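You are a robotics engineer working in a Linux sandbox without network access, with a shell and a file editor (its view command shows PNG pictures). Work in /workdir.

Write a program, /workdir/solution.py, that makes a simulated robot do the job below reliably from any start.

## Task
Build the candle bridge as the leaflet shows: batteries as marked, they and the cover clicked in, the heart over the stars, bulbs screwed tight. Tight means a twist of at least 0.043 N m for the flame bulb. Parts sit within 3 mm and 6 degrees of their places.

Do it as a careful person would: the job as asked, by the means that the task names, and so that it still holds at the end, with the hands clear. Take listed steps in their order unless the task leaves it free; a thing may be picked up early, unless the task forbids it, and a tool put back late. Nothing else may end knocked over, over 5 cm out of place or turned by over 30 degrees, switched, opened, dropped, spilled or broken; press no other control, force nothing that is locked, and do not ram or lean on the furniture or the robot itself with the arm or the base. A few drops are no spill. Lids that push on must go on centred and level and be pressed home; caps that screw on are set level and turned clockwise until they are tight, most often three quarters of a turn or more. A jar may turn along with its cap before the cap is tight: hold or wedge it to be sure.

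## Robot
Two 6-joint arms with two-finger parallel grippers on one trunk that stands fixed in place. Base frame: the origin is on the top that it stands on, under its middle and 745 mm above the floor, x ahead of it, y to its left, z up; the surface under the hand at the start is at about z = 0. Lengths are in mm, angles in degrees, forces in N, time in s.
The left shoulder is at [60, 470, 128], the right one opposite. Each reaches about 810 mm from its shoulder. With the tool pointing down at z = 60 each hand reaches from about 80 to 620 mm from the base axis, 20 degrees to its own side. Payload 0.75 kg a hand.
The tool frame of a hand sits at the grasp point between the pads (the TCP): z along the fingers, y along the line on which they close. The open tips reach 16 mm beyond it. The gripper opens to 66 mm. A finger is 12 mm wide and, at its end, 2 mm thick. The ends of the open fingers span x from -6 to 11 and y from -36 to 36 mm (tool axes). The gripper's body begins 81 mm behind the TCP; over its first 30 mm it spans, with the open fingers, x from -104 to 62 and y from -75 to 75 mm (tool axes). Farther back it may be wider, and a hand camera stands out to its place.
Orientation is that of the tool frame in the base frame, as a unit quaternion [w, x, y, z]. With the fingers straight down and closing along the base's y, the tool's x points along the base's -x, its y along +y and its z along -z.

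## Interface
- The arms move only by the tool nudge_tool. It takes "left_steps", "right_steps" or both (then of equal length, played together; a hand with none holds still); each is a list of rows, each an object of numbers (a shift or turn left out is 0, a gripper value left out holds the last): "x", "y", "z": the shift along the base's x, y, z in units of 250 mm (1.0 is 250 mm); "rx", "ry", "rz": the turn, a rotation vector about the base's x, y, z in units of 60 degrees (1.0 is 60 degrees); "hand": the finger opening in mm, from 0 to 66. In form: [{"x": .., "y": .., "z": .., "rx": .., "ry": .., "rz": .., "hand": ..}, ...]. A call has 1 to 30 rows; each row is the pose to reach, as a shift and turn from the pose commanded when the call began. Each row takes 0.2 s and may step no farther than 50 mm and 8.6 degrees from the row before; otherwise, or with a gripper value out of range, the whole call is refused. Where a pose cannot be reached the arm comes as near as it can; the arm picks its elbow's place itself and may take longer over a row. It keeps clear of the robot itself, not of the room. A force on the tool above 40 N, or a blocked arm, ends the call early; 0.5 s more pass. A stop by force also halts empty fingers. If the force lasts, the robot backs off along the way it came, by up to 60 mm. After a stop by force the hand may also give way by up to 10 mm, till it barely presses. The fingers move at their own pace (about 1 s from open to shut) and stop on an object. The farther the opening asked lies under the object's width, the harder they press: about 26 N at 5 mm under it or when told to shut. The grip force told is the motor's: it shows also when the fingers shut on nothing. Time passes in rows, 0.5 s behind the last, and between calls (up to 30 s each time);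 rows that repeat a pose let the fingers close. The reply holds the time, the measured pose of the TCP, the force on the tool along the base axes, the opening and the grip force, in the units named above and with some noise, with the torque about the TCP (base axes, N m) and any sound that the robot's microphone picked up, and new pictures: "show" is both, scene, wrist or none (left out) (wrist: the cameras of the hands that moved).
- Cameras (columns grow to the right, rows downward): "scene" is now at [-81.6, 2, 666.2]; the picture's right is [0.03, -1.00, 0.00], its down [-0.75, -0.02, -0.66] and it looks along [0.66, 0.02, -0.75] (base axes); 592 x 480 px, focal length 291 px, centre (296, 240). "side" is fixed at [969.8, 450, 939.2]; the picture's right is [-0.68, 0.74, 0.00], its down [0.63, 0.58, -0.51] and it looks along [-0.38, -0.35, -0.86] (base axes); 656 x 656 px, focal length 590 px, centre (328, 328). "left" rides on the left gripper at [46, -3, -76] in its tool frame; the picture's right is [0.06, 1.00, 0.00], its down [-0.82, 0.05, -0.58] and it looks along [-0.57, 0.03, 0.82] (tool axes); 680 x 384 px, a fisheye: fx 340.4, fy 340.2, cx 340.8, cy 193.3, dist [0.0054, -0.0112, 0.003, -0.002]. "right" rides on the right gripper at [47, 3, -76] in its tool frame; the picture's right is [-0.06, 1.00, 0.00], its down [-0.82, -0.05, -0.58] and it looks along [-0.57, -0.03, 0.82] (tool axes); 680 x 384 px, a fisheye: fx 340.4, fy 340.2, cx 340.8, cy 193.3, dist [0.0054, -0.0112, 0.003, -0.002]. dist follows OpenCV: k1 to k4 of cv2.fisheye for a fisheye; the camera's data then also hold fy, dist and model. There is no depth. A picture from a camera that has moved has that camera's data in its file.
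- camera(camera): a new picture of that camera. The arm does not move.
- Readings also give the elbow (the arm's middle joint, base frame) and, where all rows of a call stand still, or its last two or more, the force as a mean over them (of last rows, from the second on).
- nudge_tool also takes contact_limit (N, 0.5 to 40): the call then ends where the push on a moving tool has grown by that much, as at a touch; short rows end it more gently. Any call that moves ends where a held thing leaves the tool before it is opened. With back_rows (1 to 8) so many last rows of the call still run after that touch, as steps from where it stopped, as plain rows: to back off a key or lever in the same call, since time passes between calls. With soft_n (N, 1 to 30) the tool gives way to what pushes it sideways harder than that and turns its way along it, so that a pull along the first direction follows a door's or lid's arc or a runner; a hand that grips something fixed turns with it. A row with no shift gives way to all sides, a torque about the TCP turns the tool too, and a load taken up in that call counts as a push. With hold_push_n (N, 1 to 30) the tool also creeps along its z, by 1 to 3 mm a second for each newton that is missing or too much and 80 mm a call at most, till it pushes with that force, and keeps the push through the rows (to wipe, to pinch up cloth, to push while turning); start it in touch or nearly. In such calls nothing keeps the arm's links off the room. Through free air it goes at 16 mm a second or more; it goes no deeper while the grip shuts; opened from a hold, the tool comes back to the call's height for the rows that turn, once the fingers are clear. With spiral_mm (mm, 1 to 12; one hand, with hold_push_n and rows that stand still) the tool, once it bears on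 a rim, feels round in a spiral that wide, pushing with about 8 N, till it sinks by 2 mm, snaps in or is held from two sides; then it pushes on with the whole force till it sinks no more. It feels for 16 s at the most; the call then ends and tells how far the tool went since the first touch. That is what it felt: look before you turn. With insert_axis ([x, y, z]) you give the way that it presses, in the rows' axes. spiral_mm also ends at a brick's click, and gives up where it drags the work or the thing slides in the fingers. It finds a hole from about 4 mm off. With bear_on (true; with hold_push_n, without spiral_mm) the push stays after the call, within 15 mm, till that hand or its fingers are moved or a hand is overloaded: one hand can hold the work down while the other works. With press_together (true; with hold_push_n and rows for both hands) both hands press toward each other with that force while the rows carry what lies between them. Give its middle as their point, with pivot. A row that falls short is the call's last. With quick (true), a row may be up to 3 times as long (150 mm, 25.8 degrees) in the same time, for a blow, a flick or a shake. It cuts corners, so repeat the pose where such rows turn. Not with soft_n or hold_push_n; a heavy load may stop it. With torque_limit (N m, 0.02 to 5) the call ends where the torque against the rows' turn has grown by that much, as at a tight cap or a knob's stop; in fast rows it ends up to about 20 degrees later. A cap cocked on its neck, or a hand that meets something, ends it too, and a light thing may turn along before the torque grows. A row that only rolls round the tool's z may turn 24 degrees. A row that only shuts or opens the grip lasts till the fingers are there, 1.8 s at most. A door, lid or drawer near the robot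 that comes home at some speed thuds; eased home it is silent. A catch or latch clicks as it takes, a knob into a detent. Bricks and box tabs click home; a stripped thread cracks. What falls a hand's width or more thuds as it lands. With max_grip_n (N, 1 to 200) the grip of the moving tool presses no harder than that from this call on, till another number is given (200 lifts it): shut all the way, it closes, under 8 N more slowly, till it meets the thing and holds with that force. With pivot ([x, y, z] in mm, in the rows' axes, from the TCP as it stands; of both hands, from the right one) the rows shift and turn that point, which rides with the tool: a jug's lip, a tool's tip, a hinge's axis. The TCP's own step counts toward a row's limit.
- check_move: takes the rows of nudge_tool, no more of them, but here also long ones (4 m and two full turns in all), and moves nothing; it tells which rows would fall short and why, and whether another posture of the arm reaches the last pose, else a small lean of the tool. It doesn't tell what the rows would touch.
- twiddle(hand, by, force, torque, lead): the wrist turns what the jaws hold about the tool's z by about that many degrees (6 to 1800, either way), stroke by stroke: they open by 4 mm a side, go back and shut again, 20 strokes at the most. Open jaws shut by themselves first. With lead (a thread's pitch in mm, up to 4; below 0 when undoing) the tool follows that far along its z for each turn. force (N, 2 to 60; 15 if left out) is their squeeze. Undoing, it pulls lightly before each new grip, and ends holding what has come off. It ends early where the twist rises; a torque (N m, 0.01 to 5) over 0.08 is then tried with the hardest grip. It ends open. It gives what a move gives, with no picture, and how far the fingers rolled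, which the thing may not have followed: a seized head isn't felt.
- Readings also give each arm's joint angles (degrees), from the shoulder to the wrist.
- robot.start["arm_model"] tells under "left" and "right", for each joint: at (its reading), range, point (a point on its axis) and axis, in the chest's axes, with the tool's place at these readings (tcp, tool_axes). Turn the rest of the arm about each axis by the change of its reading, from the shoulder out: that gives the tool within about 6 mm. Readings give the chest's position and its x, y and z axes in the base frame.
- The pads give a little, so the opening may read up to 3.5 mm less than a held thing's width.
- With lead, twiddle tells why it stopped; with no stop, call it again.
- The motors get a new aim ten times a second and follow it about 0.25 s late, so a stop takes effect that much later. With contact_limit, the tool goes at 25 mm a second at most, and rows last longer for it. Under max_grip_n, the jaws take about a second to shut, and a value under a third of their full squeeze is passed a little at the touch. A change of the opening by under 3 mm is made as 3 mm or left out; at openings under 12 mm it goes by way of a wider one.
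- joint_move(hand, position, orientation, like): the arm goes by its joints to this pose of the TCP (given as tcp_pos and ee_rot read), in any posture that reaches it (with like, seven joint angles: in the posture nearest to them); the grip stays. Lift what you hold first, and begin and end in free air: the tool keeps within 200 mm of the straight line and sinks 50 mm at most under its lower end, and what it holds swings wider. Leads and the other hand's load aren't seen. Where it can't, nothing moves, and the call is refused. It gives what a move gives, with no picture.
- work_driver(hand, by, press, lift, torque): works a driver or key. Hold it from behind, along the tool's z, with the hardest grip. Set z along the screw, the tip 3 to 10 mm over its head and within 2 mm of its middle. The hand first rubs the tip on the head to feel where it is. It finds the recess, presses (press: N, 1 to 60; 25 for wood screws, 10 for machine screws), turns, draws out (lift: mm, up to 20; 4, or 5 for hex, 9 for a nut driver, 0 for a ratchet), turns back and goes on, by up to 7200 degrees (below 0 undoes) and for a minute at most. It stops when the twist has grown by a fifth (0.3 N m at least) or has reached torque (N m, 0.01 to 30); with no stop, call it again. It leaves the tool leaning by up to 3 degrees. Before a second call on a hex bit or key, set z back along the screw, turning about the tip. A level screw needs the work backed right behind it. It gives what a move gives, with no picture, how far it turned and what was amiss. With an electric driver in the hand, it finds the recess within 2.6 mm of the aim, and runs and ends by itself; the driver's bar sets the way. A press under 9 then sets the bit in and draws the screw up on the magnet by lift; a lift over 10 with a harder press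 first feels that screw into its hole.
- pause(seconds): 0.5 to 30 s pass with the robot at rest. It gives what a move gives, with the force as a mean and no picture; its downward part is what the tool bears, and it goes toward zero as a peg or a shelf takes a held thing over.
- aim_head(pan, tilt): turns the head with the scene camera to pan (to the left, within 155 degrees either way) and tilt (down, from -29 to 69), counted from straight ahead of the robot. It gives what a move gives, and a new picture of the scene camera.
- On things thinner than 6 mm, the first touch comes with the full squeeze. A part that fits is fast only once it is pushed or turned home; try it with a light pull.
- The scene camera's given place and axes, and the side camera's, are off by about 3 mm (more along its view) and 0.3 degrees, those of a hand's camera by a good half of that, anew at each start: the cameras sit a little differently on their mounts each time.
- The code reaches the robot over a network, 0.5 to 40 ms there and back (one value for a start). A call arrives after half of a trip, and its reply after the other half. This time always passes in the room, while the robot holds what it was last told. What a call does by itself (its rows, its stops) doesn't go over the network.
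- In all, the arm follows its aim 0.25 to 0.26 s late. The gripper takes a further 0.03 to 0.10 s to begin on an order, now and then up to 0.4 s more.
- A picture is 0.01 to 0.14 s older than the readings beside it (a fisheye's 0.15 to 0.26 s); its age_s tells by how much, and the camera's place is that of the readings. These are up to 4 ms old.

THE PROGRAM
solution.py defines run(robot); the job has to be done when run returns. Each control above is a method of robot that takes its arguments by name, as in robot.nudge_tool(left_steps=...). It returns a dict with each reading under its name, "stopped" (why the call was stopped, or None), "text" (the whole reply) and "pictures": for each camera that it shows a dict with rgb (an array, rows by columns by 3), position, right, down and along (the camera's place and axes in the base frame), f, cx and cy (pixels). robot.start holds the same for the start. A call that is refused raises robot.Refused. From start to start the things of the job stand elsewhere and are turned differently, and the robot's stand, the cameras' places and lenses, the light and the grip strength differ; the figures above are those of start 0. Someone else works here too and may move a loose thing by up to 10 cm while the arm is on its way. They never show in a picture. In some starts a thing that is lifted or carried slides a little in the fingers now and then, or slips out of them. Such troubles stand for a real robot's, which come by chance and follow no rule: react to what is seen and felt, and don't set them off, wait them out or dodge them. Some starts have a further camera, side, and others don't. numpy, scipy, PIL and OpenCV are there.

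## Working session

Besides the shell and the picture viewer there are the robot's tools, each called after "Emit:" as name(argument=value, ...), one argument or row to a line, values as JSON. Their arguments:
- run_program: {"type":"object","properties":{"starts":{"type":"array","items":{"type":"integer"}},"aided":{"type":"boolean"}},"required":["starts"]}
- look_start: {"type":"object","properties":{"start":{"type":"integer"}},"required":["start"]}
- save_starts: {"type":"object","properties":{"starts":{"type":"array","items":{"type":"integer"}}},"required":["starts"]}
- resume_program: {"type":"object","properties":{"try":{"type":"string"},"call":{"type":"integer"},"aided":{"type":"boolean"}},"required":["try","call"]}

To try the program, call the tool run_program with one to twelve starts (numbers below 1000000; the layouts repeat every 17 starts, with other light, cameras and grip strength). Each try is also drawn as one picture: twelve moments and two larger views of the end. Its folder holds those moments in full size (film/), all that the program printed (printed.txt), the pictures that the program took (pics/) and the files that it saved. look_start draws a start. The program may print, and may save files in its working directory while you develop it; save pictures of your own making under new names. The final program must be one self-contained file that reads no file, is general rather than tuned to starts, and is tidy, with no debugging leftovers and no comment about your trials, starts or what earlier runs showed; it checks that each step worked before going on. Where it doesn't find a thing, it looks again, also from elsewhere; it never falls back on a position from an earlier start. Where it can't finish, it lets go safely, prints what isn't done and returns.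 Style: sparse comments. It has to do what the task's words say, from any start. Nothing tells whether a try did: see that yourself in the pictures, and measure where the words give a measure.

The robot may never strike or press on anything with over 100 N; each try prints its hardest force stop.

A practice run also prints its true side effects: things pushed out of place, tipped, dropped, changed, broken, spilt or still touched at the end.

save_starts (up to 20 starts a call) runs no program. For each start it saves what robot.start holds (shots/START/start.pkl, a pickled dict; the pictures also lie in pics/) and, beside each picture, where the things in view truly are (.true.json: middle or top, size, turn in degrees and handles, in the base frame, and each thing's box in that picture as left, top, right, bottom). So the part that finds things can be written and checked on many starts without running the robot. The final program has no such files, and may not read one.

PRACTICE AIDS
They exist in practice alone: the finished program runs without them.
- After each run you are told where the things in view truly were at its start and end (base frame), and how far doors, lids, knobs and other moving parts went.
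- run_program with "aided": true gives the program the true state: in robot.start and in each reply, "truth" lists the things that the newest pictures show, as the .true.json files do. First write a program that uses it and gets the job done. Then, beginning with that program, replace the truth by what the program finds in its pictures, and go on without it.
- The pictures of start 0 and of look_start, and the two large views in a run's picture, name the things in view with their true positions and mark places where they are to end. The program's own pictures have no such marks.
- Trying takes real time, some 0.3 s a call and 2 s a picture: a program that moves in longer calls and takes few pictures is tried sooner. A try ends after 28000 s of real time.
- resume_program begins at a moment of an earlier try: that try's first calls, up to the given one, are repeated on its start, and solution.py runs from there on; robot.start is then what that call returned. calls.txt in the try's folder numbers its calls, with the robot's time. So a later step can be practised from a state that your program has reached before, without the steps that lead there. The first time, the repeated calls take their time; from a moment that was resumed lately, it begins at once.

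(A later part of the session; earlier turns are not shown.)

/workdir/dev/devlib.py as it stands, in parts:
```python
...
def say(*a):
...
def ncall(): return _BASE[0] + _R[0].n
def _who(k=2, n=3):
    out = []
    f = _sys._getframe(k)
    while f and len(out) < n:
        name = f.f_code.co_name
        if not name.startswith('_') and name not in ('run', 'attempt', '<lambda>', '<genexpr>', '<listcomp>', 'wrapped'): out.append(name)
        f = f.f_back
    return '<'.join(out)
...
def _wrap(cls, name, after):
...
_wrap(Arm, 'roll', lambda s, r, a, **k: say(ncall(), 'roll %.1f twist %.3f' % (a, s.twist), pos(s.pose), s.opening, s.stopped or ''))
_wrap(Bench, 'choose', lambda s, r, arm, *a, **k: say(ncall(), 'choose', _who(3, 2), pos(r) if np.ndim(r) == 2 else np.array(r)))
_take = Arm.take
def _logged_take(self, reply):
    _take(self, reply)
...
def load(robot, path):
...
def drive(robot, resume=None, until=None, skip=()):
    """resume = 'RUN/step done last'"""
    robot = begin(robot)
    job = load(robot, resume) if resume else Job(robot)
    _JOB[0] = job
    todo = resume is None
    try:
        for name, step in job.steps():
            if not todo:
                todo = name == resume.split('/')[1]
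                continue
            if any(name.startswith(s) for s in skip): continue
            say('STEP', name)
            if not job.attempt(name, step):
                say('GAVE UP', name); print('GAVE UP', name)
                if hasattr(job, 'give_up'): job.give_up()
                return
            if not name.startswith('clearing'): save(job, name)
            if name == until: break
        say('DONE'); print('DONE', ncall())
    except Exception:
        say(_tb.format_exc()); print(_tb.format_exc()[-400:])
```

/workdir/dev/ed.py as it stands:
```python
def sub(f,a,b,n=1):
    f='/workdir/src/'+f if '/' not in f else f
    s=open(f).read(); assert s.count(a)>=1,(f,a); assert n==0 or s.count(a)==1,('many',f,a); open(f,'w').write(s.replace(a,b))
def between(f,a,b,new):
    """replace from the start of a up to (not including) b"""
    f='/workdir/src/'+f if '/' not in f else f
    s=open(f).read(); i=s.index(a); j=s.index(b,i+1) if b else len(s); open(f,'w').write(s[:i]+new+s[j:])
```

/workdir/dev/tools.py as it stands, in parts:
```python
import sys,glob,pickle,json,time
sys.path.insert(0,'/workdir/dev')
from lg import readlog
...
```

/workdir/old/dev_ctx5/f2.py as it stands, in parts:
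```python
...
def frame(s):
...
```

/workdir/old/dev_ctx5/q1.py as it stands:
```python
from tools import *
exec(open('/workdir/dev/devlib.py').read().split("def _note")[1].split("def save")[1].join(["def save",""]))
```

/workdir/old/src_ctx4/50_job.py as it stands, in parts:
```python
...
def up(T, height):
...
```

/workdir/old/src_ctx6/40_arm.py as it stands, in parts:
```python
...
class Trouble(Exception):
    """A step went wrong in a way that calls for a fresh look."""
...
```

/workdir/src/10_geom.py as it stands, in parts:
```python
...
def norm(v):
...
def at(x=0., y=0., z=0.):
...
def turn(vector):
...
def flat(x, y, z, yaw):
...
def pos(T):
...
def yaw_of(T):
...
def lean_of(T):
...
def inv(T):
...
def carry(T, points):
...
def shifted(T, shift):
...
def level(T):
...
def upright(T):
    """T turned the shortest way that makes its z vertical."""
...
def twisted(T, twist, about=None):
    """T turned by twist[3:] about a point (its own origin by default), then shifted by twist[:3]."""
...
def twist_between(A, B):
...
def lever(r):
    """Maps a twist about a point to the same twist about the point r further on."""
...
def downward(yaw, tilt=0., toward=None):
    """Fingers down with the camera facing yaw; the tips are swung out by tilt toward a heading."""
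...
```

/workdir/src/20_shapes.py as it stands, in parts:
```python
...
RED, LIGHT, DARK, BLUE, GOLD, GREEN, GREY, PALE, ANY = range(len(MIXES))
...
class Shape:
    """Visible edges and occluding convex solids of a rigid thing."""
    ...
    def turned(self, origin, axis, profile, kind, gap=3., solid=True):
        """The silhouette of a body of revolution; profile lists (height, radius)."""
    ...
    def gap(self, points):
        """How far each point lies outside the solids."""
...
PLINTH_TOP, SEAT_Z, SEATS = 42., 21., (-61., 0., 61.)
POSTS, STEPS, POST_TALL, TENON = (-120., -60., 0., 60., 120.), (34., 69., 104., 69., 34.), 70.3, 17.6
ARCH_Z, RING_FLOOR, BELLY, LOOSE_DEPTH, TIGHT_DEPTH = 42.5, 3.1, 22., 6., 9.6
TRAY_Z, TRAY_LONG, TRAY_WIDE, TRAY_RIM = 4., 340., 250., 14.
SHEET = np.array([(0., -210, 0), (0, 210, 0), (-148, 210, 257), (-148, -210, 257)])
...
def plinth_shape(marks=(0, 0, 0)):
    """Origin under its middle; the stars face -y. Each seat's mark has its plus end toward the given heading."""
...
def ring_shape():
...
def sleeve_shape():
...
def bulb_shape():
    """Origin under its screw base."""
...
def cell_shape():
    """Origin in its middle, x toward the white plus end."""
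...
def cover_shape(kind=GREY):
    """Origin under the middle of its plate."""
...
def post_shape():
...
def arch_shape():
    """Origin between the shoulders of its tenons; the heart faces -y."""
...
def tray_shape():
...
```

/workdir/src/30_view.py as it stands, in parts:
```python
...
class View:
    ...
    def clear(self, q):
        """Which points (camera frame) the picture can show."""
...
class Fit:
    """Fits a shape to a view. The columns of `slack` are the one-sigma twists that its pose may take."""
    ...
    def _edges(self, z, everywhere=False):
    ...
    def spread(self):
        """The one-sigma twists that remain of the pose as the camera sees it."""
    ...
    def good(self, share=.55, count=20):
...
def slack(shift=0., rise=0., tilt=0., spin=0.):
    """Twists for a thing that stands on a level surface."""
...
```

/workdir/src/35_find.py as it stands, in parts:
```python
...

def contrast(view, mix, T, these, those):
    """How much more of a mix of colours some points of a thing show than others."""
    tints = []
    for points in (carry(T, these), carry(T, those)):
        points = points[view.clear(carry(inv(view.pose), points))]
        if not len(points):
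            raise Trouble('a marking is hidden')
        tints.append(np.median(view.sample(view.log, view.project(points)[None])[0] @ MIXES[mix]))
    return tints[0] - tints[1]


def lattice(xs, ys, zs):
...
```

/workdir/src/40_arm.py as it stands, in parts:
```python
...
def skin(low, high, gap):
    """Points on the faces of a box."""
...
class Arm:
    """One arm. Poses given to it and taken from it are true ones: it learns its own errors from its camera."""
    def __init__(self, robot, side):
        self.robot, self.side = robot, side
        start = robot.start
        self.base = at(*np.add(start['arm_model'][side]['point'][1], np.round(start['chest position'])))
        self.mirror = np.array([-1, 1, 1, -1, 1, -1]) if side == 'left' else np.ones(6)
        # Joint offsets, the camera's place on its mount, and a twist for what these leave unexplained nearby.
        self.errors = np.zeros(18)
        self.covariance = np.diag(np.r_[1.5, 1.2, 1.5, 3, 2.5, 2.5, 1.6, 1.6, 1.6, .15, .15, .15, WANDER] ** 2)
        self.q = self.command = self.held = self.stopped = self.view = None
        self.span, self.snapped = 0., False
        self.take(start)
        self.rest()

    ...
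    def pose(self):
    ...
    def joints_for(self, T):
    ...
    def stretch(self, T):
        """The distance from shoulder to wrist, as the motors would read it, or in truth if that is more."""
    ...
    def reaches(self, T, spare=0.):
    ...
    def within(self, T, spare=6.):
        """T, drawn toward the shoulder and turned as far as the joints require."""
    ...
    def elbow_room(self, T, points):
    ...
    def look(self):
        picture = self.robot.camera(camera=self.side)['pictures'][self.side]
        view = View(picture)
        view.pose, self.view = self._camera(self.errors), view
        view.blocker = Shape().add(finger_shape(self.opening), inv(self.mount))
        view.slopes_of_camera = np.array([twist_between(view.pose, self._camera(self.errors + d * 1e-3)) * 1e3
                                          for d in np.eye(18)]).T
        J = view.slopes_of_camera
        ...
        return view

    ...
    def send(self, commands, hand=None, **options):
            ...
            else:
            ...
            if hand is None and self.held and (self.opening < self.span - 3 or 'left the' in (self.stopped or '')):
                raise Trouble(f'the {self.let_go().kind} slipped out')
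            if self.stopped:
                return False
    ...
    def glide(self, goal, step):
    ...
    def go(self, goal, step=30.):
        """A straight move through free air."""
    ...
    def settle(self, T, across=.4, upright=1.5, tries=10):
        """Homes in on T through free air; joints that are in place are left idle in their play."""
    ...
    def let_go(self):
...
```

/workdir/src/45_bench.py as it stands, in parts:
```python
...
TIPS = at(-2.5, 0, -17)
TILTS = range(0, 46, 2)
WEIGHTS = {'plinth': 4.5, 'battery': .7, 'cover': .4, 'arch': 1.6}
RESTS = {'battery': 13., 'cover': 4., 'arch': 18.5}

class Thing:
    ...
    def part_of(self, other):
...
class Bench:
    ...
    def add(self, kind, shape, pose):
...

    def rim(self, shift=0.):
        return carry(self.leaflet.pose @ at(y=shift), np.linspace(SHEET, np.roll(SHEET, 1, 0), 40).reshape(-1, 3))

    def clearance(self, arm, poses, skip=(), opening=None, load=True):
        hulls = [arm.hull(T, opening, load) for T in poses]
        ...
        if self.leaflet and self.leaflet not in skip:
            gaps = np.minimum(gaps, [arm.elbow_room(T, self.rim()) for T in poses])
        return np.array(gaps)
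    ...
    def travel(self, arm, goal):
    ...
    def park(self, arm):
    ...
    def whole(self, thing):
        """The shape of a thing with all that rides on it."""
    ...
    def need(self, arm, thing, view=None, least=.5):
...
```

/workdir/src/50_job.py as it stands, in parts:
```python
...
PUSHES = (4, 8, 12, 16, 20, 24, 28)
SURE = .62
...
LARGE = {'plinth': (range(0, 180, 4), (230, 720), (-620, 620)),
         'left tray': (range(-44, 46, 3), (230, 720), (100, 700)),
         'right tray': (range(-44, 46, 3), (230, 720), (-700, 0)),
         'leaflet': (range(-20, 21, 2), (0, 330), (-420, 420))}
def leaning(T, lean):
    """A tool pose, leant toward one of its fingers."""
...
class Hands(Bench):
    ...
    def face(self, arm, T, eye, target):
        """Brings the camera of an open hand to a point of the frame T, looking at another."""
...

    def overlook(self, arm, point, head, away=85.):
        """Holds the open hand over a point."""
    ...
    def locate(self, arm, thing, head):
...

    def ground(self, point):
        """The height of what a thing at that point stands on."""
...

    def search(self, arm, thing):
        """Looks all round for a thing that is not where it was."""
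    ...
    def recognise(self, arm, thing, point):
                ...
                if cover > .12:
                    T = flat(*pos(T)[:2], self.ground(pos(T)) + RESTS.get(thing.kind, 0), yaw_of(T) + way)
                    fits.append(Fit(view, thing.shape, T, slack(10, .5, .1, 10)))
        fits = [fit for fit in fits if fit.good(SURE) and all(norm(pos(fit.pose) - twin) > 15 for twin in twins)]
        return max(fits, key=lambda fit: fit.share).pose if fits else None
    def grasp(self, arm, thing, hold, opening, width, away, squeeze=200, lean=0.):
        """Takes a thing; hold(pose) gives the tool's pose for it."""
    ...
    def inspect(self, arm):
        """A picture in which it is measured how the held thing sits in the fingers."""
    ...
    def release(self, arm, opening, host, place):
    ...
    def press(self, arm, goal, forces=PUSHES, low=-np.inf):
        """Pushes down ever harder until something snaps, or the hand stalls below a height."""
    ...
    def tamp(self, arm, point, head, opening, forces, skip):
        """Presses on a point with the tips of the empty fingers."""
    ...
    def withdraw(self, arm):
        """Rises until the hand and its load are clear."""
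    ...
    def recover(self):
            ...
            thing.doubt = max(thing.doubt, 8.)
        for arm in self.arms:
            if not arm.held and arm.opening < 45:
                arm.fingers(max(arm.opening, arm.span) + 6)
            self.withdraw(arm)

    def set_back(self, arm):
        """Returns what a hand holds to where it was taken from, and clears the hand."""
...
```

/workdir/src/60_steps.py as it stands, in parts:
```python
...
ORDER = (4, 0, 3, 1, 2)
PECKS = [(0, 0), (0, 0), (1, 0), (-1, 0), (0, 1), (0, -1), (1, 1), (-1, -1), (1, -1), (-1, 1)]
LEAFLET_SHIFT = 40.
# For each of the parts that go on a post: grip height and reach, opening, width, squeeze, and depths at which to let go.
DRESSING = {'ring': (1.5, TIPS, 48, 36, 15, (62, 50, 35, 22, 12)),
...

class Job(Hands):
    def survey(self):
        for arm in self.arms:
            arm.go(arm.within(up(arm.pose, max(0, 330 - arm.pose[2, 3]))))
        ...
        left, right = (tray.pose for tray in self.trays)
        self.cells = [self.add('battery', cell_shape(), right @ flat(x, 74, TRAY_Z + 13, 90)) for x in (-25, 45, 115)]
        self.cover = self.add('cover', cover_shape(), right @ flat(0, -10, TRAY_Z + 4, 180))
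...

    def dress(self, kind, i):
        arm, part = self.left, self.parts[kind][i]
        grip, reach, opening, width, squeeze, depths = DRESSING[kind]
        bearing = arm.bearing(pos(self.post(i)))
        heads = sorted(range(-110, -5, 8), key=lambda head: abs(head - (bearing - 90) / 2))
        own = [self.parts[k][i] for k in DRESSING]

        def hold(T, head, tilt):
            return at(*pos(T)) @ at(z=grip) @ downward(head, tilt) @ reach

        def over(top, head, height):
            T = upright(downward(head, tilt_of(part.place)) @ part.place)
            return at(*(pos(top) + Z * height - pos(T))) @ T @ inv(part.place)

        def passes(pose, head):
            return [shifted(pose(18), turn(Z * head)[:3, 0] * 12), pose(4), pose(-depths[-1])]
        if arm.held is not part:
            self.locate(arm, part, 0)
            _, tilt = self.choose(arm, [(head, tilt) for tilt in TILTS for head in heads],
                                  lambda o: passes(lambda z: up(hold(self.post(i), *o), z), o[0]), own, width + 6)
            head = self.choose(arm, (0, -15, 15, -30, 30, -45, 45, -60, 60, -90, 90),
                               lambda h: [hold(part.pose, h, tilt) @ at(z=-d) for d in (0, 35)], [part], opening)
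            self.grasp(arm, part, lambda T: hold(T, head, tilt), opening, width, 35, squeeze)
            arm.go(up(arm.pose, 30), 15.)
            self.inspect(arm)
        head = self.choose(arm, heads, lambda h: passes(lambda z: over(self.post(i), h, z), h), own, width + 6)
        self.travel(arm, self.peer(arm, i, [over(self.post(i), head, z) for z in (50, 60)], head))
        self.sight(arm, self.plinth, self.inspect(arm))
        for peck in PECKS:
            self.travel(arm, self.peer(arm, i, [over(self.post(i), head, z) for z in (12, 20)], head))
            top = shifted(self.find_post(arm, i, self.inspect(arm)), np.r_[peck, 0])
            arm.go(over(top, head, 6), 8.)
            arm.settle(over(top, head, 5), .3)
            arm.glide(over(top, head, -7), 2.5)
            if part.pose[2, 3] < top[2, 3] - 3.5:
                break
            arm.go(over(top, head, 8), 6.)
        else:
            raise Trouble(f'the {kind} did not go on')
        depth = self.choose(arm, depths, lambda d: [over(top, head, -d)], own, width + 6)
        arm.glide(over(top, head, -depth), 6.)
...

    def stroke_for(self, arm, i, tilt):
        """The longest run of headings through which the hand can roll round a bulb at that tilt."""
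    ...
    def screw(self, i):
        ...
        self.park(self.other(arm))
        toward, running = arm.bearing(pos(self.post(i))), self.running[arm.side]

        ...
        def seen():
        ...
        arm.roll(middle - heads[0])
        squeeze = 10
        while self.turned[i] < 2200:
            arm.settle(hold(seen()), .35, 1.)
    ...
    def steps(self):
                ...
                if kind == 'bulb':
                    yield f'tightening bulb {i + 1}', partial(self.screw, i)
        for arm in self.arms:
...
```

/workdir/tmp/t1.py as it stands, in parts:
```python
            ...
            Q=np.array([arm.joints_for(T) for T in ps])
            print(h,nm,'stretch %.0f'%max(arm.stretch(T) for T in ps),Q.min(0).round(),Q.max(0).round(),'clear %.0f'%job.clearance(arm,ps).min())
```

```bash
cd /workdir && python3 - <<'P'
import sys; sys.path.insert(0,'/workdir/dev')
from ed import *
sub('40_arm.py','''                raise Trouble(f'the {self.let_go().kind} slipped out')
''','''                self.dropped = self.let_go()
                raise Trouble(f'the {self.dropped.kind} slipped out')
''')
sub('40_arm.py','self.q = self.command = self.held = self.stopped = self.view = None','self.q = self.command = self.held = self.dropped = self.stopped = self.view = None')
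sub('50_job.py','''        for arm in self.arms:
            if not arm.held and arm.opening < 45:
''','''        for arm in self.arms:
            if arm.dropped:
                thing, arm.dropped = arm.dropped, None
                thing.put(None, self.resting(thing, thing.pose), 8.)
            if not arm.held and arm.opening < 45:
''')
between('50_job.py','    def ground(','    def search(','''    def resting(self, thing, T):
        """The pose of a thing that stands on the bench or a tray at that place."""
        trays = [np.all(abs(pos(inv(tray.pose) @ T)[:2]) < (TRAY_LONG / 2, TRAY_WIDE / 2)) for tray in self.trays]
        return flat(*pos(T)[:2], TRAY_Z * any(trays) + RESTS.get(thing.kind, 0), yaw_of(T))

''')
sub('50_job.py','''                    T = flat(*pos(T)[:2], self.ground(pos(T)) + RESTS.get(thing.kind, 0), yaw_of(T) + way)
                    fits.append(Fit(view, thing.shape, T, slack(10, .5, .1, 10)))
''','''                    fits.append(Fit(view, thing.shape, self.resting(thing, T @ turn(Z * way)), slack(10, .5, .1, 10)))
''')
sub('45_bench.py','''    def rim(self, shift=0.):
        return carry(self.leaflet.pose @ at(y=shift), np.linspace(SHEET, np.roll(SHEET, 1, 0), 40).reshape(-1, 3))

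''','')
sub('45_bench.py','arm.elbow_room(T, self.rim())','arm.elbow_room(T, carry(self.leaflet.pose, SHEET_RIM))')
sub('45_bench.py',"TILTS = range(0, 46, 2)\n","TILTS = range(0, 46, 2)\nSHEET_RIM = np.linspace(SHEET, np.roll(SHEET, 1, 0), 40).reshape(-1, 3)\n")

sub('60_steps.py','''LEAFLET_SHIFT = 40.
''','''LEAFLET_SHIFT, THREAD = 40., 1080.
# Places for the left camera, in the plinth's frame.
BEFORE, BESIDE, NEARER = (150, -170, 230), (255, -48, 248), (60, -135, 215)
''')
between('60_steps.py','        self.cells = [','    def dress(','''        self.cells = [self.add('battery', cell_shape(), right @ flat(x, 74, TRAY_Z + RESTS['battery'], 90))
                      for x in (-25, 45, 115)]
        self.cover = self.add('cover', cover_shape(), right @ flat(0, -10, TRAY_Z + RESTS['cover'], 180))
        self.arch = self.add('arch', arch_shape(), right @ flat(0, -86.5, TRAY_Z + RESTS['arch'], 180))
        rows = ('ring', ring_shape(), -75), ('sleeve', sleeve_shape(), 0), ('bulb', bulb_shape(), 75)
        self.parts = {kind: {i: self.add(kind, shape, left @ at(64 * (n - 2), y, TRAY_Z)) for n, i in enumerate(ORDER)}
                      for kind, shape, y in rows}

    # ---- making room

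    def strain(self, berth, leaflet):
        """How far the hands would have to tilt for a plinth there, against what each step can bear."""
        rim = carry(leaflet, SHEET_RIM)

        def tilt(arm, x, heights, head=None):
            point = carry(berth, (x, 0, 0))
            for angle in range(0, 60, 2):
                T = at(*point) @ downward(arm.bearing(point) if head is None else head, angle) @ TIPS
                if all(arm.reaches(up(T, z), 10) and arm.elbow_room(up(T, z), rim) > 8 for z in heights):
                    return angle
            return 60
        tops = ARCH_Z + np.array(STEPS) + POST_TALL
        shares = [tilt(self.right, SEATS[2], (15, 50), 90) / 34, tilt(self.right, 0, (130, 158), 90) / 26]
        shares += [tilt(self.left, POSTS[i], (tops[i] - 15, tops[i] + 50), -78) / most for i, most in ((0, 27), (1, 32))]
        shares += [min(tilt(arm, POSTS[i], [tops[i] + 7]) for arm in self.arms) / 10 for i in (1, 2)]
        return np.linalg.norm(shares, 4)

    def berth(self, leaflet):
        """The least strain, and the pose along the leaflet's foot and between the trays at which the plinth has it."""
        room = Shape().add(tray_shape(), self.trays[0].pose).add(tray_shape(), self.trays[1].pose)
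        outline = skin((-168, -38, 1), (168, 38, 12), 12)
        poses = [leaflet @ flat(38 + 13, y - leaflet[1, 3], 0, 90) for y in range(-120, 160, 5)]
        poses = [T for T in poses if room.gap(carry(T, outline)).min() > 10][::2]
        if not poses:
            raise Trouble('no room for the plinth')
        return min(((self.strain(T, leaflet), T) for T in poses), key=lambda pair: pair[0])

    def make_room(self):
        """Where the leaflet stands in the way of an arm, slides it a little toward the middle."""
        leaflet, origin = self.leaflet, self.leaflet.origin
        side = np.sign(origin[1, 3] - 45)
        if self.berth(origin)[0] < self.berth(origin @ at(y=-side * LEAFLET_SHIFT))[0] + .12:
            return
        arm = self.left if side > 0 else self.right
        for _ in range(3):
            self.park(arm)
            leaflet.put(None, self.spot('leaflet', leaflet.shape))
            rest = LEAFLET_SHIFT + side * (inv(origin) @ leaflet.pose)[1, 3]
            if -5 < rest < 12:
                return
            self.face(arm, leaflet.pose, (90, side * 90, 400), (-173, -side * 6, 0))
            self.sight(arm, leaflet)
            hold = leaflet.pose @ at(SHEET[2, 0], side * 70, SHEET[2, 2]) @ turn(-Y * 30) @ downward(-side * 90)
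            hold = hold @ at(z=20) @ TIPS
            self.travel(arm, hold @ at(z=-55))
            arm.go(hold, 12.)
            arm.settle(hold, 1., 2.)
            arm.fingers(0, max_grip_n=12)
            arm.glide(shifted(hold, leaflet.pose[:3, 1] * -side * rest), 5.)
            arm.fingers(50)
            leaflet.put(None, leaflet.pose @ at(y=-side * rest))
            arm.go(arm.pose @ at(z=-55), 15.)
        raise Trouble('the leaflet did not slide')

    def carry_plinth(self):
        """Brings the plinth to where both hands reach all of it."""
        arm, plinth = self.left, self.plinth
        berth = self.berth(self.leaflet.pose)[1]

        def lifts(tilt):
            return [up(by_wall(T, -1, tilt), z) for T in (plinth.pose, berth) for z in (0, 25)]
        for _ in range(5):
            if arm.held is not plinth:
                self.locate(arm, plinth, yaw_of(plinth.pose) - 180)
                miss = twist_between(berth, plinth.pose)
                if norm(miss[:2]) < 9 and abs(miss[5]) < 3:
                    return
                if not any(all(arm.reaches(T, 40) for T in lifts(tilt)) for tilt in TILTS[:15]):
                    self.draw_plinth(berth @ at(y=-70))
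                    continue
                tilt = self.choose(arm, TILTS, lifts, [plinth], 26, ease=40)
                self.grasp(arm, plinth, lambda T: by_wall(T, -1, tilt), 26, 9.8, 35)
                arm.go(up(arm.pose, 24), 6.)
            self.inspect(arm)
            arm.go(up(berth, 24) @ inv(plinth.place), 12.)
            self.inspect(arm)
            arm.glide(berth @ inv(plinth.place), 6.)
            self.leave_plinth(berth)
        raise Trouble('the plinth is off its berth')

    def draw_plinth(self, goal):
        """Slides the plinth by the near wall of its bay, when it is too far off to be lifted."""
        arm, plinth = self.left, self.plinth
        options = [(tilt, lean) for lean in (0, 8, -8, 16, -16) for tilt in TILTS[:18]]
        tilt, lean = self.choose(arm, options, lambda o: [leaning(by_wall(T, 1, o[0]), o[1]) for T in (plinth.pose, goal)],
                                 [plinth], 26, ease=35)
        self.grasp(arm, plinth, lambda T: by_wall(T, 1, tilt), 26, 9.8, 35, 10, lean)
        arm.glide(up(leaning(by_wall(goal, 1, tilt), lean), 2), 8.)
        self.leave_plinth(self.resting(plinth, plinth.pose) @ at(z=0))

    def leave_plinth(self, T):
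        self.release(self.left, 26, None, flat(*pos(T)[:2], 0, yaw_of(T)))
        self.plinth.doubt = 6.
        self.left.go(self.left.pose @ at(z=-40), 15.)

    def read_plinth(self):
        """Sees which way each battery is marked, and on which side the stars are."""
        arm, plinth = self.left, self.plinth
        self.face(arm, plinth.pose, (0, -100, 190), (0, 90, 0))
        view, end = arm.look(), lattice((14, 17, 20), range(-6, 7, 2), [8])
        self.need(arm, plinth, view, SURE)
        blues = [contrast(view, BLUE, plinth.pose @ at(x), end * (-1, 1, 1), end) for x in SEATS]
        if min(map(abs, blues)) < .08:
            raise Trouble('the marks are unclear')
        self.marks = [0 if blue > 0 else 180 for blue in blues]
        plinth.shape = plinth_shape(self.marks)
        stars = lattice(np.arange(-2, 3) * 33.3, [-38], (19, 21))
        self.stars_outward = contrast(view, RED, plinth.pose, stars + X * 16.6, stars) > .12
        self.park(arm)

    # ---- batteries, cover and arch

    def posture(self, thing, place, hold, height, skip, opening):
        """The hold with which the right hand can both take a thing and bring it to its place."""
        arm = self.right
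        holds = [partial(hold, spin=spin, tilt=way * tilt)
                 for spin, way in ((0, 1), (180, -1), (180, 1), (0, -1)) for tilt in TILTS]
        holds = [hold for hold in holds if all(arm.reaches(hold(thing.pose) @ at(z=-d), 4) for d in (0, 45))]
        return self.choose(arm, holds, lambda hold: [up(hold(self.plinth.pose @ place), z) for z in (0, height)],
                           skip, opening)

    def offset(self, arm, thing, view=None):
        """How a part is seen to lie from its place on the plinth, as a twist; None if it does not show there."""
        if view is None:
            view = arm.look()
            self.need(arm, self.plinth, view)
        for rise in (3, 25):
            fit = self.fit(arm, view, thing.shape, up(thing.pose, rise - 3), slack(1.2, rise, 2, .5), [thing], camera=False)
            if fit.good(.5, 12):
                return twist_between(thing.pose, fit.pose)
        return None

    def fit_cell(self, cell, seat):
        arm, plinth = self.right, self.plinth
        place = flat(SEATS[seat], 0, SEAT_Z, self.marks[seat])

        def hold(T, spin, tilt):
            # A shallow grip keeps the fingers off the walls of the bay.
            return level(T) @ downward(spin, tilt) @ at(-2.5, 0, -11.5 - .1 * abs(tilt))

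        def goal():
            return plinth.pose @ place @ inv(cell.place)
        if cell.host is None:
            self.locate(arm, cell, yaw_of(cell.pose))
            end = lattice((15, 17, 19), (-4, 0, 4), [12.5])
            if contrast(arm.view, LIGHT, cell.pose, end, end * (-1, 1, 1)) < .3:
                self.search(arm, cell)
            self.grasp(arm, cell, self.posture(cell, place, hold, 34, [plinth, *self.cells], 26), 42, 26, 35)
            arm.go(up(arm.pose, 35), 15.)
        if cell.host is arm:
            self.travel(arm, arm.within(up(goal(), 35) @ at(z=-45)))
            self.need(arm, plinth, self.inspect(arm))
            arm.go(up(goal(), 36), 15.)
            self.need(arm, plinth, self.inspect(arm))
            arm.settle(up(goal(), 30))
            arm.snapped = False
            arm.glide(up(goal(), 6), 6.)
            self.press(arm, goal(), low=goal()[2, 3] + 5)
            if not arm.snapped and cell.pose[2, 3] > SEAT_Z + 6.5:
                raise Trouble('the battery did not enter its clips')
            self.release(arm, 29, plinth, place)
            arm.go(arm.pose @ at(z=-45), 10.)
        for x in (0, 14, -14):
            if not arm.snapped:
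                self.tamp(arm, carry(cell.pose, (x, 0, 12)), yaw_of(plinth.pose), 12, PUSHES, [plinth, *self.cells])
        miss = self.offset(arm, cell)
        if not arm.snapped and (miss is None or miss[2] > 1):
            raise Trouble('the battery did not click in')

    def observe(self, stand):
        self.face(self.left, self.plinth.pose, stand, (20, 0, PLINTH_TOP))

    def watch(self, give):
        """Measures with the left camera how the right hand's load lies to the plinth; returns the doubt that is left."""
        eye, thing, plinth = self.left, self.right.held, self.plinth
        view = eye.look()
        host = self.fit(eye, view, self.whole(plinth), plinth.pose, slack(2., .2, .05, .5),
                        [part for part in self.things if part.part_of(plinth)])
        if not host.good(.45, 40):
            raise Trouble('the plinth is not where it was')
        view.pose = plinth.pose @ inv(host.pose) @ host.camera
        sight = pos(thing.pose) - pos(view.pose)
        blur = np.c_[lever(pos(thing.pose) - pos(plinth.pose)) @ host.spread(), np.r_[.008 * sight, 0, 0, 0]]
        fit = self.fit(eye, view, thing.shape, thing.pose, np.c_[give, blur], [thing], camera=False)
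        if not fit.good(SURE, 30):
            give = np.diag([6., 6., 6., 4., 4., 4.])
            fit = self.fit(eye, view, thing.shape, thing.pose, np.c_[give, blur], [thing], camera=False)
        if not fit.good(.45, 30):
            raise Trouble(f'the {thing.kind} sits badly in the fingers')
        thing.place = inv(self.right.pose) @ twisted(thing.pose, give @ fit.z[:6])
        left = give @ np.linalg.inv(fit.information + np.eye(len(fit.z)))[:6, :6] @ give.T
        return np.linalg.cholesky(left + np.diag([.4, .4, .4, .15, .15, .15]) ** 2)

    def bring(self, place, height, stand):
        """Posts the left camera at a stand, then carries the right hand's load over its place."""
        self.observe(stand)
        self.plinth.doubt = 6.
        self.need(self.left, self.plinth)
        self.travel(self.right, up(self.plinth.pose @ place, height) @ inv(self.right.held.place))

    def align(self, place, height, stands):
        """Hovers with the right hand's load over its place on the plinth, guided by the left camera."""
        arm, thing = self.right, self.right.held

        def goal():
            return self.plinth.pose @ place @ inv(thing.place)
        give = np.diag([2.5, 2.5, 2.5, 1.5, 1.5, 1.5])
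        for stand in stands:
            self.observe(stand)
            give = self.watch(give)
        for _ in range(3):
            miss = twist_between(arm.pose, up(goal(), height))
            arm.go(up(goal(), height), 6.)
            arm.settle(up(goal(), height), .3)
            if norm(miss[:2]) < 1.5 and abs(miss[5]) < .5:
                break
            give = self.watch(give)
        return goal()

    def fit_cover(self):
        arm, plinth, cover = self.right, self.plinth, self.cover
        place = at(z=PLINTH_TOP)

        def by_tab(T, spin, tilt):
            return level(T) @ at(z=5.5) @ downward(spin, tilt) @ TIPS
        if cover.host is None:
            cover.shape = cover_shape()
            self.locate(arm, cover, yaw_of(cover.pose))
            hold = self.posture(cover, place, by_tab, 24, [plinth, *self.cells], 12)
            lean = self.choose(arm, (0, -6, 6, -9, 9, -12, 12, -15, 15),
                               lambda a: [leaning(hold(cover.pose), a) @ at(z=-d) for d in (0, 30)], [cover], 30)
            self.grasp(arm, cover, hold, 30, 12, 30, lean=lean)
            cover.shape = cover_shape(ANY)
            arm.go(arm.pose @ at(z=-40), 15.)
        if cover.host is arm:
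            self.bring(place, 22, BEFORE)
            goal = self.align(place, 12, [BEFORE, BESIDE])
            arm.snapped = False
            arm.glide(up(goal, 3), 4.)
            self.press(arm, goal, (2, *PUSHES))
            if not arm.snapped:
                raise Trouble('the cover did not click in')
            self.release(arm, 30, plinth, place)
            arm.go(arm.pose @ at(z=-45), 10.)
            self.offset(self.left, cover)

    def face_heart(self):
        """Finds the arch, and turns its frame so that it carries the heart to the side of the stars."""
        arm, arch = self.right, self.arch
        self.locate(arm, arch, yaw_of(arch.pose))
        if arch.pose[1, 1] > 0:
            arch.put(None, arch.pose @ turn(Z * 180))
        self.face(arm, arch.pose, (40, -140, 210), (0, 0, 85))
        view, heart = arm.look(), lattice((-4, 0, 4), [-12], (84, 88))
        self.need(arm, arch, view)
        if (contrast(view, RED, arch.pose, heart, np.r_[heart + X * 22, heart - X * 22]) > .2) != self.stars_outward:
            arch.put(None, arch.pose @ turn(Z * 180))

    def fit_arch(self):
        arm, plinth, arch = self.right, self.plinth, self.arch
        place = at(z=ARCH_Z)

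        def by_middle(T, spin, tilt):
            return level(T) @ at(z=87) @ downward(spin, tilt) @ TIPS
        if arch.host is None:
            self.face_heart()
            self.grasp(arm, arch, self.posture(arch, place, by_middle, 30, [arch], 24), 44, 24, 45)
            arm.go(up(arm.pose, 32), 10.)
        if arch.host is arm:
            self.bring(place, 30, BESIDE)
            for aside, spin in PECKS:
                goal = self.align(place @ flat(0, .9 * aside, 0, .4 * spin), TENON + 6, [BESIDE])
                arm.glide(up(goal, TENON - 10), 3.)
                if arch.pose[2, 3] < ARCH_Z + TENON - 6.5:
                    break
                arm.go(up(goal, TENON + 6), 6.)
            else:
                raise Trouble('the tenons did not enter')
            arm.glide(goal, 3.)
            self.watch(np.diag([1., 1., 1., .5, .5, .5]))
            for force in PUSHES[:5]:
                arm.bear(up(goal, arm.pose[2, 3] - goal[2, 3]), force)
                if arch.pose[2, 3] < ARCH_Z + 2.5:
                    break
            if arch.pose[2, 3] > ARCH_Z + 8:
                raise Trouble('the tenons are stuck')
            self.release(arm, 44, plinth, place)
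            arm.go(arm.within(arm.pose @ at(z=-100)), 15.)
        self.park(arm)
        miss = self.review(arch)
        if miss is None:
            raise Trouble('the arch is not on the plinth')
        if miss[2] > 2.5:
            self.tamp(arm, carry(arch.pose, (0, 0, STEPS[2])), yaw_of(plinth.pose), 17, PUSHES[:5], [arch])
            raise Trouble('the arch stood proud')

    # ---- rings, sleeves and bulbs

    def review(self, thing):
        """Looks at a part on the bridge, from more than one place if need be; returns its offset."""
        for stand in (BEFORE, NEARER, BESIDE):
            self.face(self.left, self.plinth.pose, stand, pos(inv(self.plinth.pose) @ thing.pose))
            miss = self.offset(self.left, thing)
            if miss is not None:
                return miss
        return None

    def post(self, i):
        """The top of a post."""
        return self.arch.pose @ at(POSTS[i], 0, STEPS[i] + POST_TALL)

    def find_post(self, arm, i, view):
        self.need(arm, self.plinth, view)
        fit = self.fit(arm, view, post_shape(), self.post(i) @ at(z=-POST_TALL), slack(1., .3, .2, 0), [self.arch],
                       camera=False)
        return fit.pose @ at(z=POST_TALL) if fit.good(.5, 10) else self.post(i)

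    def peer(self, arm, i, poses, head):
        """The pose, shifted as little as may be from one of these, from which a post's top shows past the load."""
        socket = carry(self.post(i), skin((-10, -10, -14), (10, 10, 2), 5))
        shifts = carry(turn(Z * head), lattice(range(-56, 33, 8), range(-32, 33, 8), [0]))
        options = [(arm.view.clear(carry(inv(shifted(T, shift) @ arm.mount), socket)).mean() - norm(shift) / 200,
                    shifted(T, shift)) for T in poses for shift in shifts if arm.reaches(shifted(T, shift), 2)]
        options.sort(key=lambda option: -option[0])
        return self.choose(arm, [T for _, T in options[:40]], lambda T: [T], ease=14, load=True)

''')
sub('60_steps.py',"self.leave_plinth(self.resting(plinth, plinth.pose) @ at(z=0))","self.leave_plinth(plinth.pose)")
sub('60_steps.py','''class Job(Hands):
    def survey(self):
''','''def by_wall(T, side, tilt):
    """The tool's pose for holding the plinth by a long wall of its bay."""
    return level(T) @ at(0, 33.1 * side, 35) @ downward(180, tilt) @ at(-2.5)


def tilt_of(place):
    """The tilt at which a hand holds a round part upright."""
    return np.degrees(np.arctan2(-place[0, 2], -place[2, 2]))


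class Job(Hands):
    def __init__(self, robot):
        super().__init__(robot)
        self.plinth = self.cover = self.arch = self.marks = self.stars_outward = None
        self.cells, self.parts = [], {}
        self.turned, self.twists = dict.fromkeys(ORDER, 0.), {arm.side: [] for arm in self.arms}

    def survey(self):
''')
between('60_steps.py','    def dress(','    def stroke_for(','''    def dress(self, kind, i):
        arm, part = self.left, self.parts[kind][i]
        grip, reach, opening, width, squeeze, height, depths = DRESSING[kind]
        bearing = arm.bearing(pos(self.post(i)))
        heads = sorted(range(-110, -5, 8), key=lambda head: abs(head - (bearing - 90) / 2))
        own = [self.parts[k][i] for k in DRESSING]

        def hold(T, head, tilt):
            return at(*pos(T)) @ at(z=grip) @ downward(head, tilt) @ reach

        def over(top, head, height):
            T = upright(downward(head, tilt_of(part.place)) @ part.place)
            return at(*(pos(top) + Z * height - pos(T))) @ T @ inv(part.place)

        def passes(pose, head):
            return [shifted(pose(18), turn(Z * head)[:3, 0] * 12), pose(4), pose(-depths[-1])]
        if part.host is None:
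            self.locate(arm, part, 0)
            _, tilt = self.choose(arm, [(head, tilt) for tilt in TILTS for head in heads],
                                  lambda o: passes(lambda z: up(hold(self.post(i), *o), z), o[0]), own, width + 6)
            head = self.choose(arm, sorted(range(-135, 136, 15), key=abs),
                               lambda h: [hold(part.pose, h, tilt) @ at(z=-d) for d in (0, 35)], [part], opening)
            self.grasp(arm, part, lambda T: hold(T, head, tilt), opening, width, 35, squeeze)
            arm.go(up(arm.pose, 30), 15.)
        if part.host is arm:
            self.inspect(arm)
            head = self.choose(arm, heads, lambda h: passes(lambda z: over(self.post(i), h, z), h), own, width + 6)
            self.travel(arm, self.peer(arm, i, [over(self.post(i), head, z) for z in (50, 60)], head))
            self.sight(arm, self.plinth, self.inspect(arm))
            for peck in PECKS:
                self.travel(arm, self.peer(arm, i, [over(self.post(i), head, z) for z in (12, 20)], head))
                top = shifted(self.find_post(arm, i, self.inspect(arm)), np.r_[peck, 0])
                arm.go(over(top, head, 6), 8.)
                arm.settle(over(top, head, 5), .3)
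                arm.glide(over(top, head, -7), 2.5)
                if part.pose[2, 3] < top[2, 3] - 3.5:
                    break
                arm.go(over(top, head, 8), 6.)
            else:
                raise Trouble(f'the {kind} did not go on')
            depth = self.choose(arm, depths, lambda d: [over(top, head, -d)], own, width + 6)
            arm.glide(over(top, head, -depth), 6.)
            if part.pose[2, 3] > top[2, 3] - min(depth - 3.5, 12):
                raise Trouble(f'the {kind} caught on its post')
            self.release(arm, width + 7, self.arch, at(POSTS[i], 0, STEPS[i] + height))
            self.withdraw(arm)
        miss = self.review(part)
        if miss is None:
            self.search(arm, part)
            raise Trouble(f'the {kind} fell off')
        if miss[2] > 3.5 and kind != 'bulb':
            rim = carry(part.pose, Z * (RING_FLOOR if kind == 'ring' else 65))
            self.tamp(arm, rim + miss[:3], heads[0], 16, PUSHES[:2], [self.arch, *own])
            raise Trouble(f'the {kind} stood proud')

''')
between('60_steps.py','# For each of the parts that go on a post','\n\ndef by_wall','''# For each part that goes on a post: grip height and reach, opening, width, squeeze, the height at which it sits on
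# its step, and the depths at which it may be let go.
DRESSING = {'ring': (1.5, TIPS, 48, 36, 15, 0, (62, 50, 35, 22, 12)),
            'sleeve': (40, TIPS, 38, 21.8, 15, RING_FLOOR, (62, 50, 35)),
            'bulb': (BELLY, at(z=-10), 34, 19.4, 10, POST_TALL - LOOSE_DEPTH, (LOOSE_DEPTH + 1,))}
''')
sub('60_steps.py',"toward, running = arm.bearing(pos(self.post(i))), self.running[arm.side]","toward = arm.bearing(pos(self.post(i)))")
between('60_steps.py','        squeeze = 10\n',None,'''        squeeze, proof = 10, 0
        while self.turned[i] < 2 * THREAD + 300:
            arm.settle(hold(seen()), .35, 1.)
            arm.fingers(0, max_grip_n=squeeze)
            if not 15 < arm.opening < 21:
                raise Trouble('missed the bulb')
            arm.bear(arm.pose, 2)
            rolled, tight = self.stroke(arm, heads[0] - heads[-1], THREAD - 180 - self.turned[i])
            self.turned[i] += rolled
            bulb.place[2, 3] = STEPS[i] + POST_TALL - np.interp(self.turned[i], (0, THREAD), (LOOSE_DEPTH, TIGHT_DEPTH))
            arm.rest()
            arm.fingers(28)
            # A stop counts once it has held through fresh grips; an early one has to hold through more.
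            proof = proof + 1 + (self.turned[i] > THREAD - 60) if tight else 0
            if proof >= 4:
                self.withdraw(arm)
                return
            arm.roll(-rolled)
            squeeze += 2 * (self.turned[i] > THREAD + 270 and not tight)
        raise Trouble('the bulb does not come tight')

    def stroke(self, arm, length, free):
        """Rolls the held bulb on, in long strides while it is sure to be free; tells how far, and if it came tight."""
        rolled, earlier = 0, self.twists[arm.side]
        while rolled + 20 <= length:
            stride = min(60 if rolled < free else 20, length - rolled)
            arm.roll(stride)
            rolled += stride
            usual, twists = np.median(earlier + [.04] * 3), [arm.twist]
            while twists[0] > usual + .04 and len(twists) < 6:
                arm.roll(2.)
                rolled += 2
                twists.append(arm.twist)
            if len(twists) > 1 and np.mean(twists[1:]) > usual + .05:
                return rolled, True
            if free > -180:
                earlier.append(twists[0])
        return rolled, False

    def look_over(self):
        self.park(self.right)
        self.face(self.left, self.plinth.pose, BEFORE, (0, 0, 150))
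        view = self.left.look()
        self.need(self.left, self.plinth, view)
        unseen = [part for row in self.parts.values() for part in row.values()
                  if self.offset(self.left, part, view) is None]
        for part in unseen:
            if self.review(part) is None:
                raise Trouble(f'a {part.kind} has left its post')

    # ---- the whole

    def steps(self):
        yield 'survey', self.survey
        yield 'making room', self.make_room
        yield 'plinth', self.carry_plinth
        yield 'markings', self.read_plinth
        for seat, cell in enumerate(self.cells):
            yield f'battery {seat + 1}', partial(self.fit_cell, cell, seat)
        yield 'cover', self.fit_cover
        yield 'arch', self.fit_arch
        for kind in DRESSING:
            for i in ORDER:
                yield f'{kind} {i + 1}', partial(self.dress, kind, i)
                if kind == 'bulb':
                    yield f'tightening bulb {i + 1}', partial(self.screw, i)
        yield 'last look', self.look_over

    def attempt(self, name, step, tries=6):
        for again in range(tries):
            try:
                if again:
                    self.recover()
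                step()
                return True
            except (Trouble, self.robot.Refused, np.linalg.LinAlgError) as trouble:
                print(f'{name}: {trouble}')
        return False

    def finish(self):
        for arm in self.arms:
            if not self.attempt('clearing the hands', partial(self.set_back, arm), 3) and arm.held:
                print(f'the {arm.side} hand still holds the {arm.held.kind}')


def run(robot):
    job = Job(robot)
    failed = next((name for name, step in job.steps() if not job.attempt(name, step)), None)
    job.finish()
    print(f'not done: {failed} and all steps after it' if failed else 'the candle bridge is built')
''')
sub('50_job.py','''        self.withdraw(arm)
        if arm.held:
            thing = arm.held''','''        if not arm.held and arm.opening < 45:
            arm.fingers(max(arm.opening, arm.span) + 6)
        self.withdraw(arm)
        if arm.held:
            thing = arm.held''')
# dev driver
sub('/workdir/dev/devlib.py',"if hasattr(job, 'give_up'): job.give_up()","job.finish()")
sub('/workdir/dev/devlib.py',"            if name == until: break\n","            if name == until: break\n        else: job.finish()\n")
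sub('/workdir/dev/devlib.py',"pos(r) if np.ndim(r) == 2 else np.array(r)","r.keywords if isinstance(r, partial) else pos(r) if np.ndim(r) == 2 else np.array(r)")
sub('/workdir/dev/devlib.py',"_take = Arm.take\n","""_wrap(Job, 'offset', lambda s, r, arm, thing, *a: say(ncall(), 'OFFSET', thing.kind, r))
_contrast = contrast
def contrast(*a):
    r = _contrast(*a); say(ncall(), 'CONTRAST', _who(2, 2), '%.2f' % r); return r
_take = Arm.take
""")
P
cat > dev/mock.py <<'P'
"""Kinematic dry run: perfect arms, fits that return their prior.  mock.py layouts [-v] [-p dx]"""
import sys; sys.path.insert(0,'/workdir/dev')
import tools; from tools import *
G=vars(tools); np.set_printoptions(precision=0)
L=pickle.load(open('/workdir/tmp/layouts.pkl','rb')); START=pickle.load(open('/workdir/shots/0/start.pkl','rb'))
V='-v' in sys.argv; DX=float(sys.argv[sys.argv.index('-p')+1]) if '-p' in sys.argv else 0
SEED=int(sys.argv[sys.argv.index('-s')+1]) if '-s' in sys.argv else 0
def who(k=2,n=2):
    f=sys._getframe(k); o=[]
    while f and len(o)<n:
        if f.f_code.co_name not in('<lambda>','fit','<listcomp>','<genexpr>'): o.append(f.f_code.co_name)
        f=f.f_back
    return '<'.join(o)
class Robot:
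    start=START
    class Refused(Exception): pass
    def camera(s,camera): return {'pictures':START['pictures']}
    def aim_head(s,**k): return {'pictures':START['pictures']}
S={}
def note(*a): S['notes'].append(' '.join(map(str,a)))
def finit(s,view,shape,pose,slack,camera=True,search=True):
    s.view,s.shape,s.prior,s.slack=view,shape,pose,slack; s.doubt=view.doubt if camera else np.zeros((6,0)); s.k=s.doubt.shape[1]
    s.basis=np.c_[-lever(pos(pose)-pos(view.pose))@s.doubt,slack]; s.z=np.zeros(s.basis.shape[1]); s.information=np.eye(len(s.z))
    s.seen=len(s._edges(s.z)[0]); s.matched=int(.8*s.seen); s.share=.8; s.camera,s.pose=view.pose,pose
    w=who(2,2)
    if V or s.seen<25: note('seen',w,s.seen)
Fit.__init__=finit
G['contrast']=lambda v,m,T,a,b:(note('hidden',who()) if min(v.clear(carry(inv(v.pose)@T,p)).mean() for p in(a,b))<.9 else None,1.)[1]
def put(a,T): a.q=a.joints_for(T); a.command=T
def follow(a,poses):
    job=S['job']; S['rows']+=len(poses)+5
    if not all(a.reaches(T,-5) for T in poses): note('UNREACH',who(2,3),max(a.stretch(T) for T in poses).__round__(),a.joints_for(poses[-1]))
    w=who(2,3)
    if w.startswith('travel'):
        c=job.clearance(a,poses)
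        if V or c.min()<3 or 'face' in w and c[-1]<25: note('clear',w,'%.0f end %.0f'%(c.min(),c[-1]),*(['stretch %.0f'%a.stretch(poses[-1]),a.joints_for(poses[-1])] if V else []))
    put(a,poses[-1]); return True
def fingers(a,o,**k):
    if o==0:
        f=sys._getframe(1).f_locals; o=f.get('width',19.4)-1
    a.opening=o
def bear(a,T,force,rows=3):
    if force>=8: a.snapped=True
    return True
def roll(a,x):
    a.q=a.q+np.r_[0,0,0,0,0,x]; S['rows']+=5+abs(x)/8
    if abs(a.q[5])>174: note('ROLL LIMIT',a.q[5].round())
    if a.opening<21: S['turn']+=x
Arm.follow=follow; Arm.settle=lambda a,T,*x,**k:put(a,T); Arm.fingers=fingers; Arm.bear=bear; Arm.roll=roll; Arm.rest=lambda a:None
Arm.find_fingertips=lambda a:None; Arm.twist=property(lambda a:.14 if S['turn']>1080 else .035)
def spot(j,kind,shape,view=None):
    old=[t for t in j.things if t.kind==kind]
    return old[0].pose if old else shifted(S['L'][{'plinth':'P','left tray':'L','right tray':'R','leaflet':'F'}[kind]],(DX*(kind=='plinth'),0,0))
Hands.spot=spot
_choose=Bench.choose
def choose(j,arm,*a,**k):
    r=_choose(j,arm,*a,**k); w=who(2,1)
    if w not in('overlook','peer'): note(w[:6],list(r.keywords.values()) if isinstance(r,partial) else r)
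    return r
Bench.choose=choose
_stroke=Job.stroke
def stroke(j,arm,length,free):
    if free>=THREAD-181: note(arm.side,'stroke',round(length),'tilt',round(180-lean_of(arm.pose)))
    return _stroke(j,arm,length,free)
Job.stroke=stroke
for n in map(int,sys.argv[1].split(',')):
    rng=np.random.default_rng(n+100*SEED); S.update(L=L[n],rows=0,notes=[],turn=0); job=S['job']=Job(Robot()); print('=== layout',n); t0=time.time(); line_=''
    for a in job.arms: a.errors[:6]=rng.normal(size=6)*[1,.6,.8,2,1.5,1.5]; a.covariance*=.01
    for name,step in job.steps():
        S['notes']=[]; S['turn']=0
        ok=job.attempt(name,step,2)
        if V: print(name,':','\n    '.join(S['notes']))
        elif S['notes']: line_+=' | '+name.replace('tightening bulb','screw').replace('battery','cell')+': '+'; '.join(S['notes']).replace('dress ','')
        if not ok: line_+=' FAILED '+name; break
    job.finish(); print(line_,'| %.0f s, cpu %.0f'%(S['rows']*.2,time.time()-t0))
P
python3 dev/mock.py 10 -v 2>&1 | awk '/^ring 4|^ring 2|^sleeve [1245]|^bulb [245]|^tightening/{s=1} /^ring [135]|^sleeve 3|^bulb [13]|^last/{s=0} !s' | cut -c1-130 | head -190
```

```text
=== layout 10
survey : 
making room : 
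plinth : clear travel<overlook<locate 63 end 63 stretch 568 [-45.  38.  53.  -4.  88.  50.]
    seen sight<locate 236
    carry_ 12
    clear travel<grasp<carry_plinth 21 end 21 stretch 558 [-41.  42.  58. -11.  75.  57.]
    seen sight<need 202
    seen inspect<carry_plinth 107
    seen inspect<carry_plinth 107
    clear travel<overlook<locate 18 end 53 stretch 527 [-58.  28.  71.  -1.  83.  32.]
    seen sight<locate 235
markings : clear travel<face<read_plinth 45 end 47 stretch 565 [-51.  38.  54.  -8.  95. 128.]
    seen sight<need 373
    clear travel<park<read_plinth 48 end 189 stretch 450 [ 10. -18.  96.  -1. 104.   8.]
battery 1 : clear travel<overlook<locate 41 end 75 stretch 517 [ 36.  25.  74.   1.  81. -54.]
    seen sight<locate 68
    postur [0, 0]
    clear travel<grasp<fit_cell 31 end 31 stretch 500 [ 36.  28.  80.   1.  72. -54.]
    seen sight<need 68
    clear travel<fit_cell<attempt 27 end 46 stretch 560 [ 61.  37.  56.   1.  88. -26.]
    seen inspect<fit_cell 45
    seen sight<need 197
    seen inspect<fit_cell 45
    seen sight<need 140
    seen sight<need 287
    seen offset<fit_cell 68
battery 2 : clear travel<overlook<locate 25 end 71 stretch 571 [ 32.  39.  50.   1.  91. -58.]
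    seen sight<locate 68
    postur [0, 6]
    clear travel<grasp<fit_cell 31 end 31 stretch 544 [ 30.  38.  64.   6.  76. -62.]
    seen sight<need 68
    clear travel<fit_cell<attempt 26 end 31 stretch 588 [ 63.  46.  39.   3.  90. -24.]
    seen inspect<fit_cell 45
    seen sight<need 120
    seen inspect<fit_cell 45
    seen sight<need 107
    seen sight<need 224
    seen offset<fit_cell 68
battery 3 : clear travel<overlook<locate 24 end 24 stretch 573 [ 16.  43.  49.  28.  81. -77.]
    seen sight<locate 68
    postur [0, 22]
    clear travel<grasp<fit_cell 23 end 23 stretch 576 [ 20.  48.  47.  22.  78. -73.]
    seen sight<need 66
    clear travel<fit_cell<attempt 24 end 38 stretch 576 [ 62.  43.  47.  11.  70. -27.]
    seen inspect<fit_cell 43
    seen sight<need 65
    seen inspect<fit_cell 43
    seen sight<need 75
    seen sight<need 179
    seen offset<fit_cell 66
cover : clear travel<overlook<locate 21 end 28 stretch 509 [  26.   19.   77.    1.   84. -154.]
    seen sight<locate 141
    postur [0, 8]
    fit_co -12
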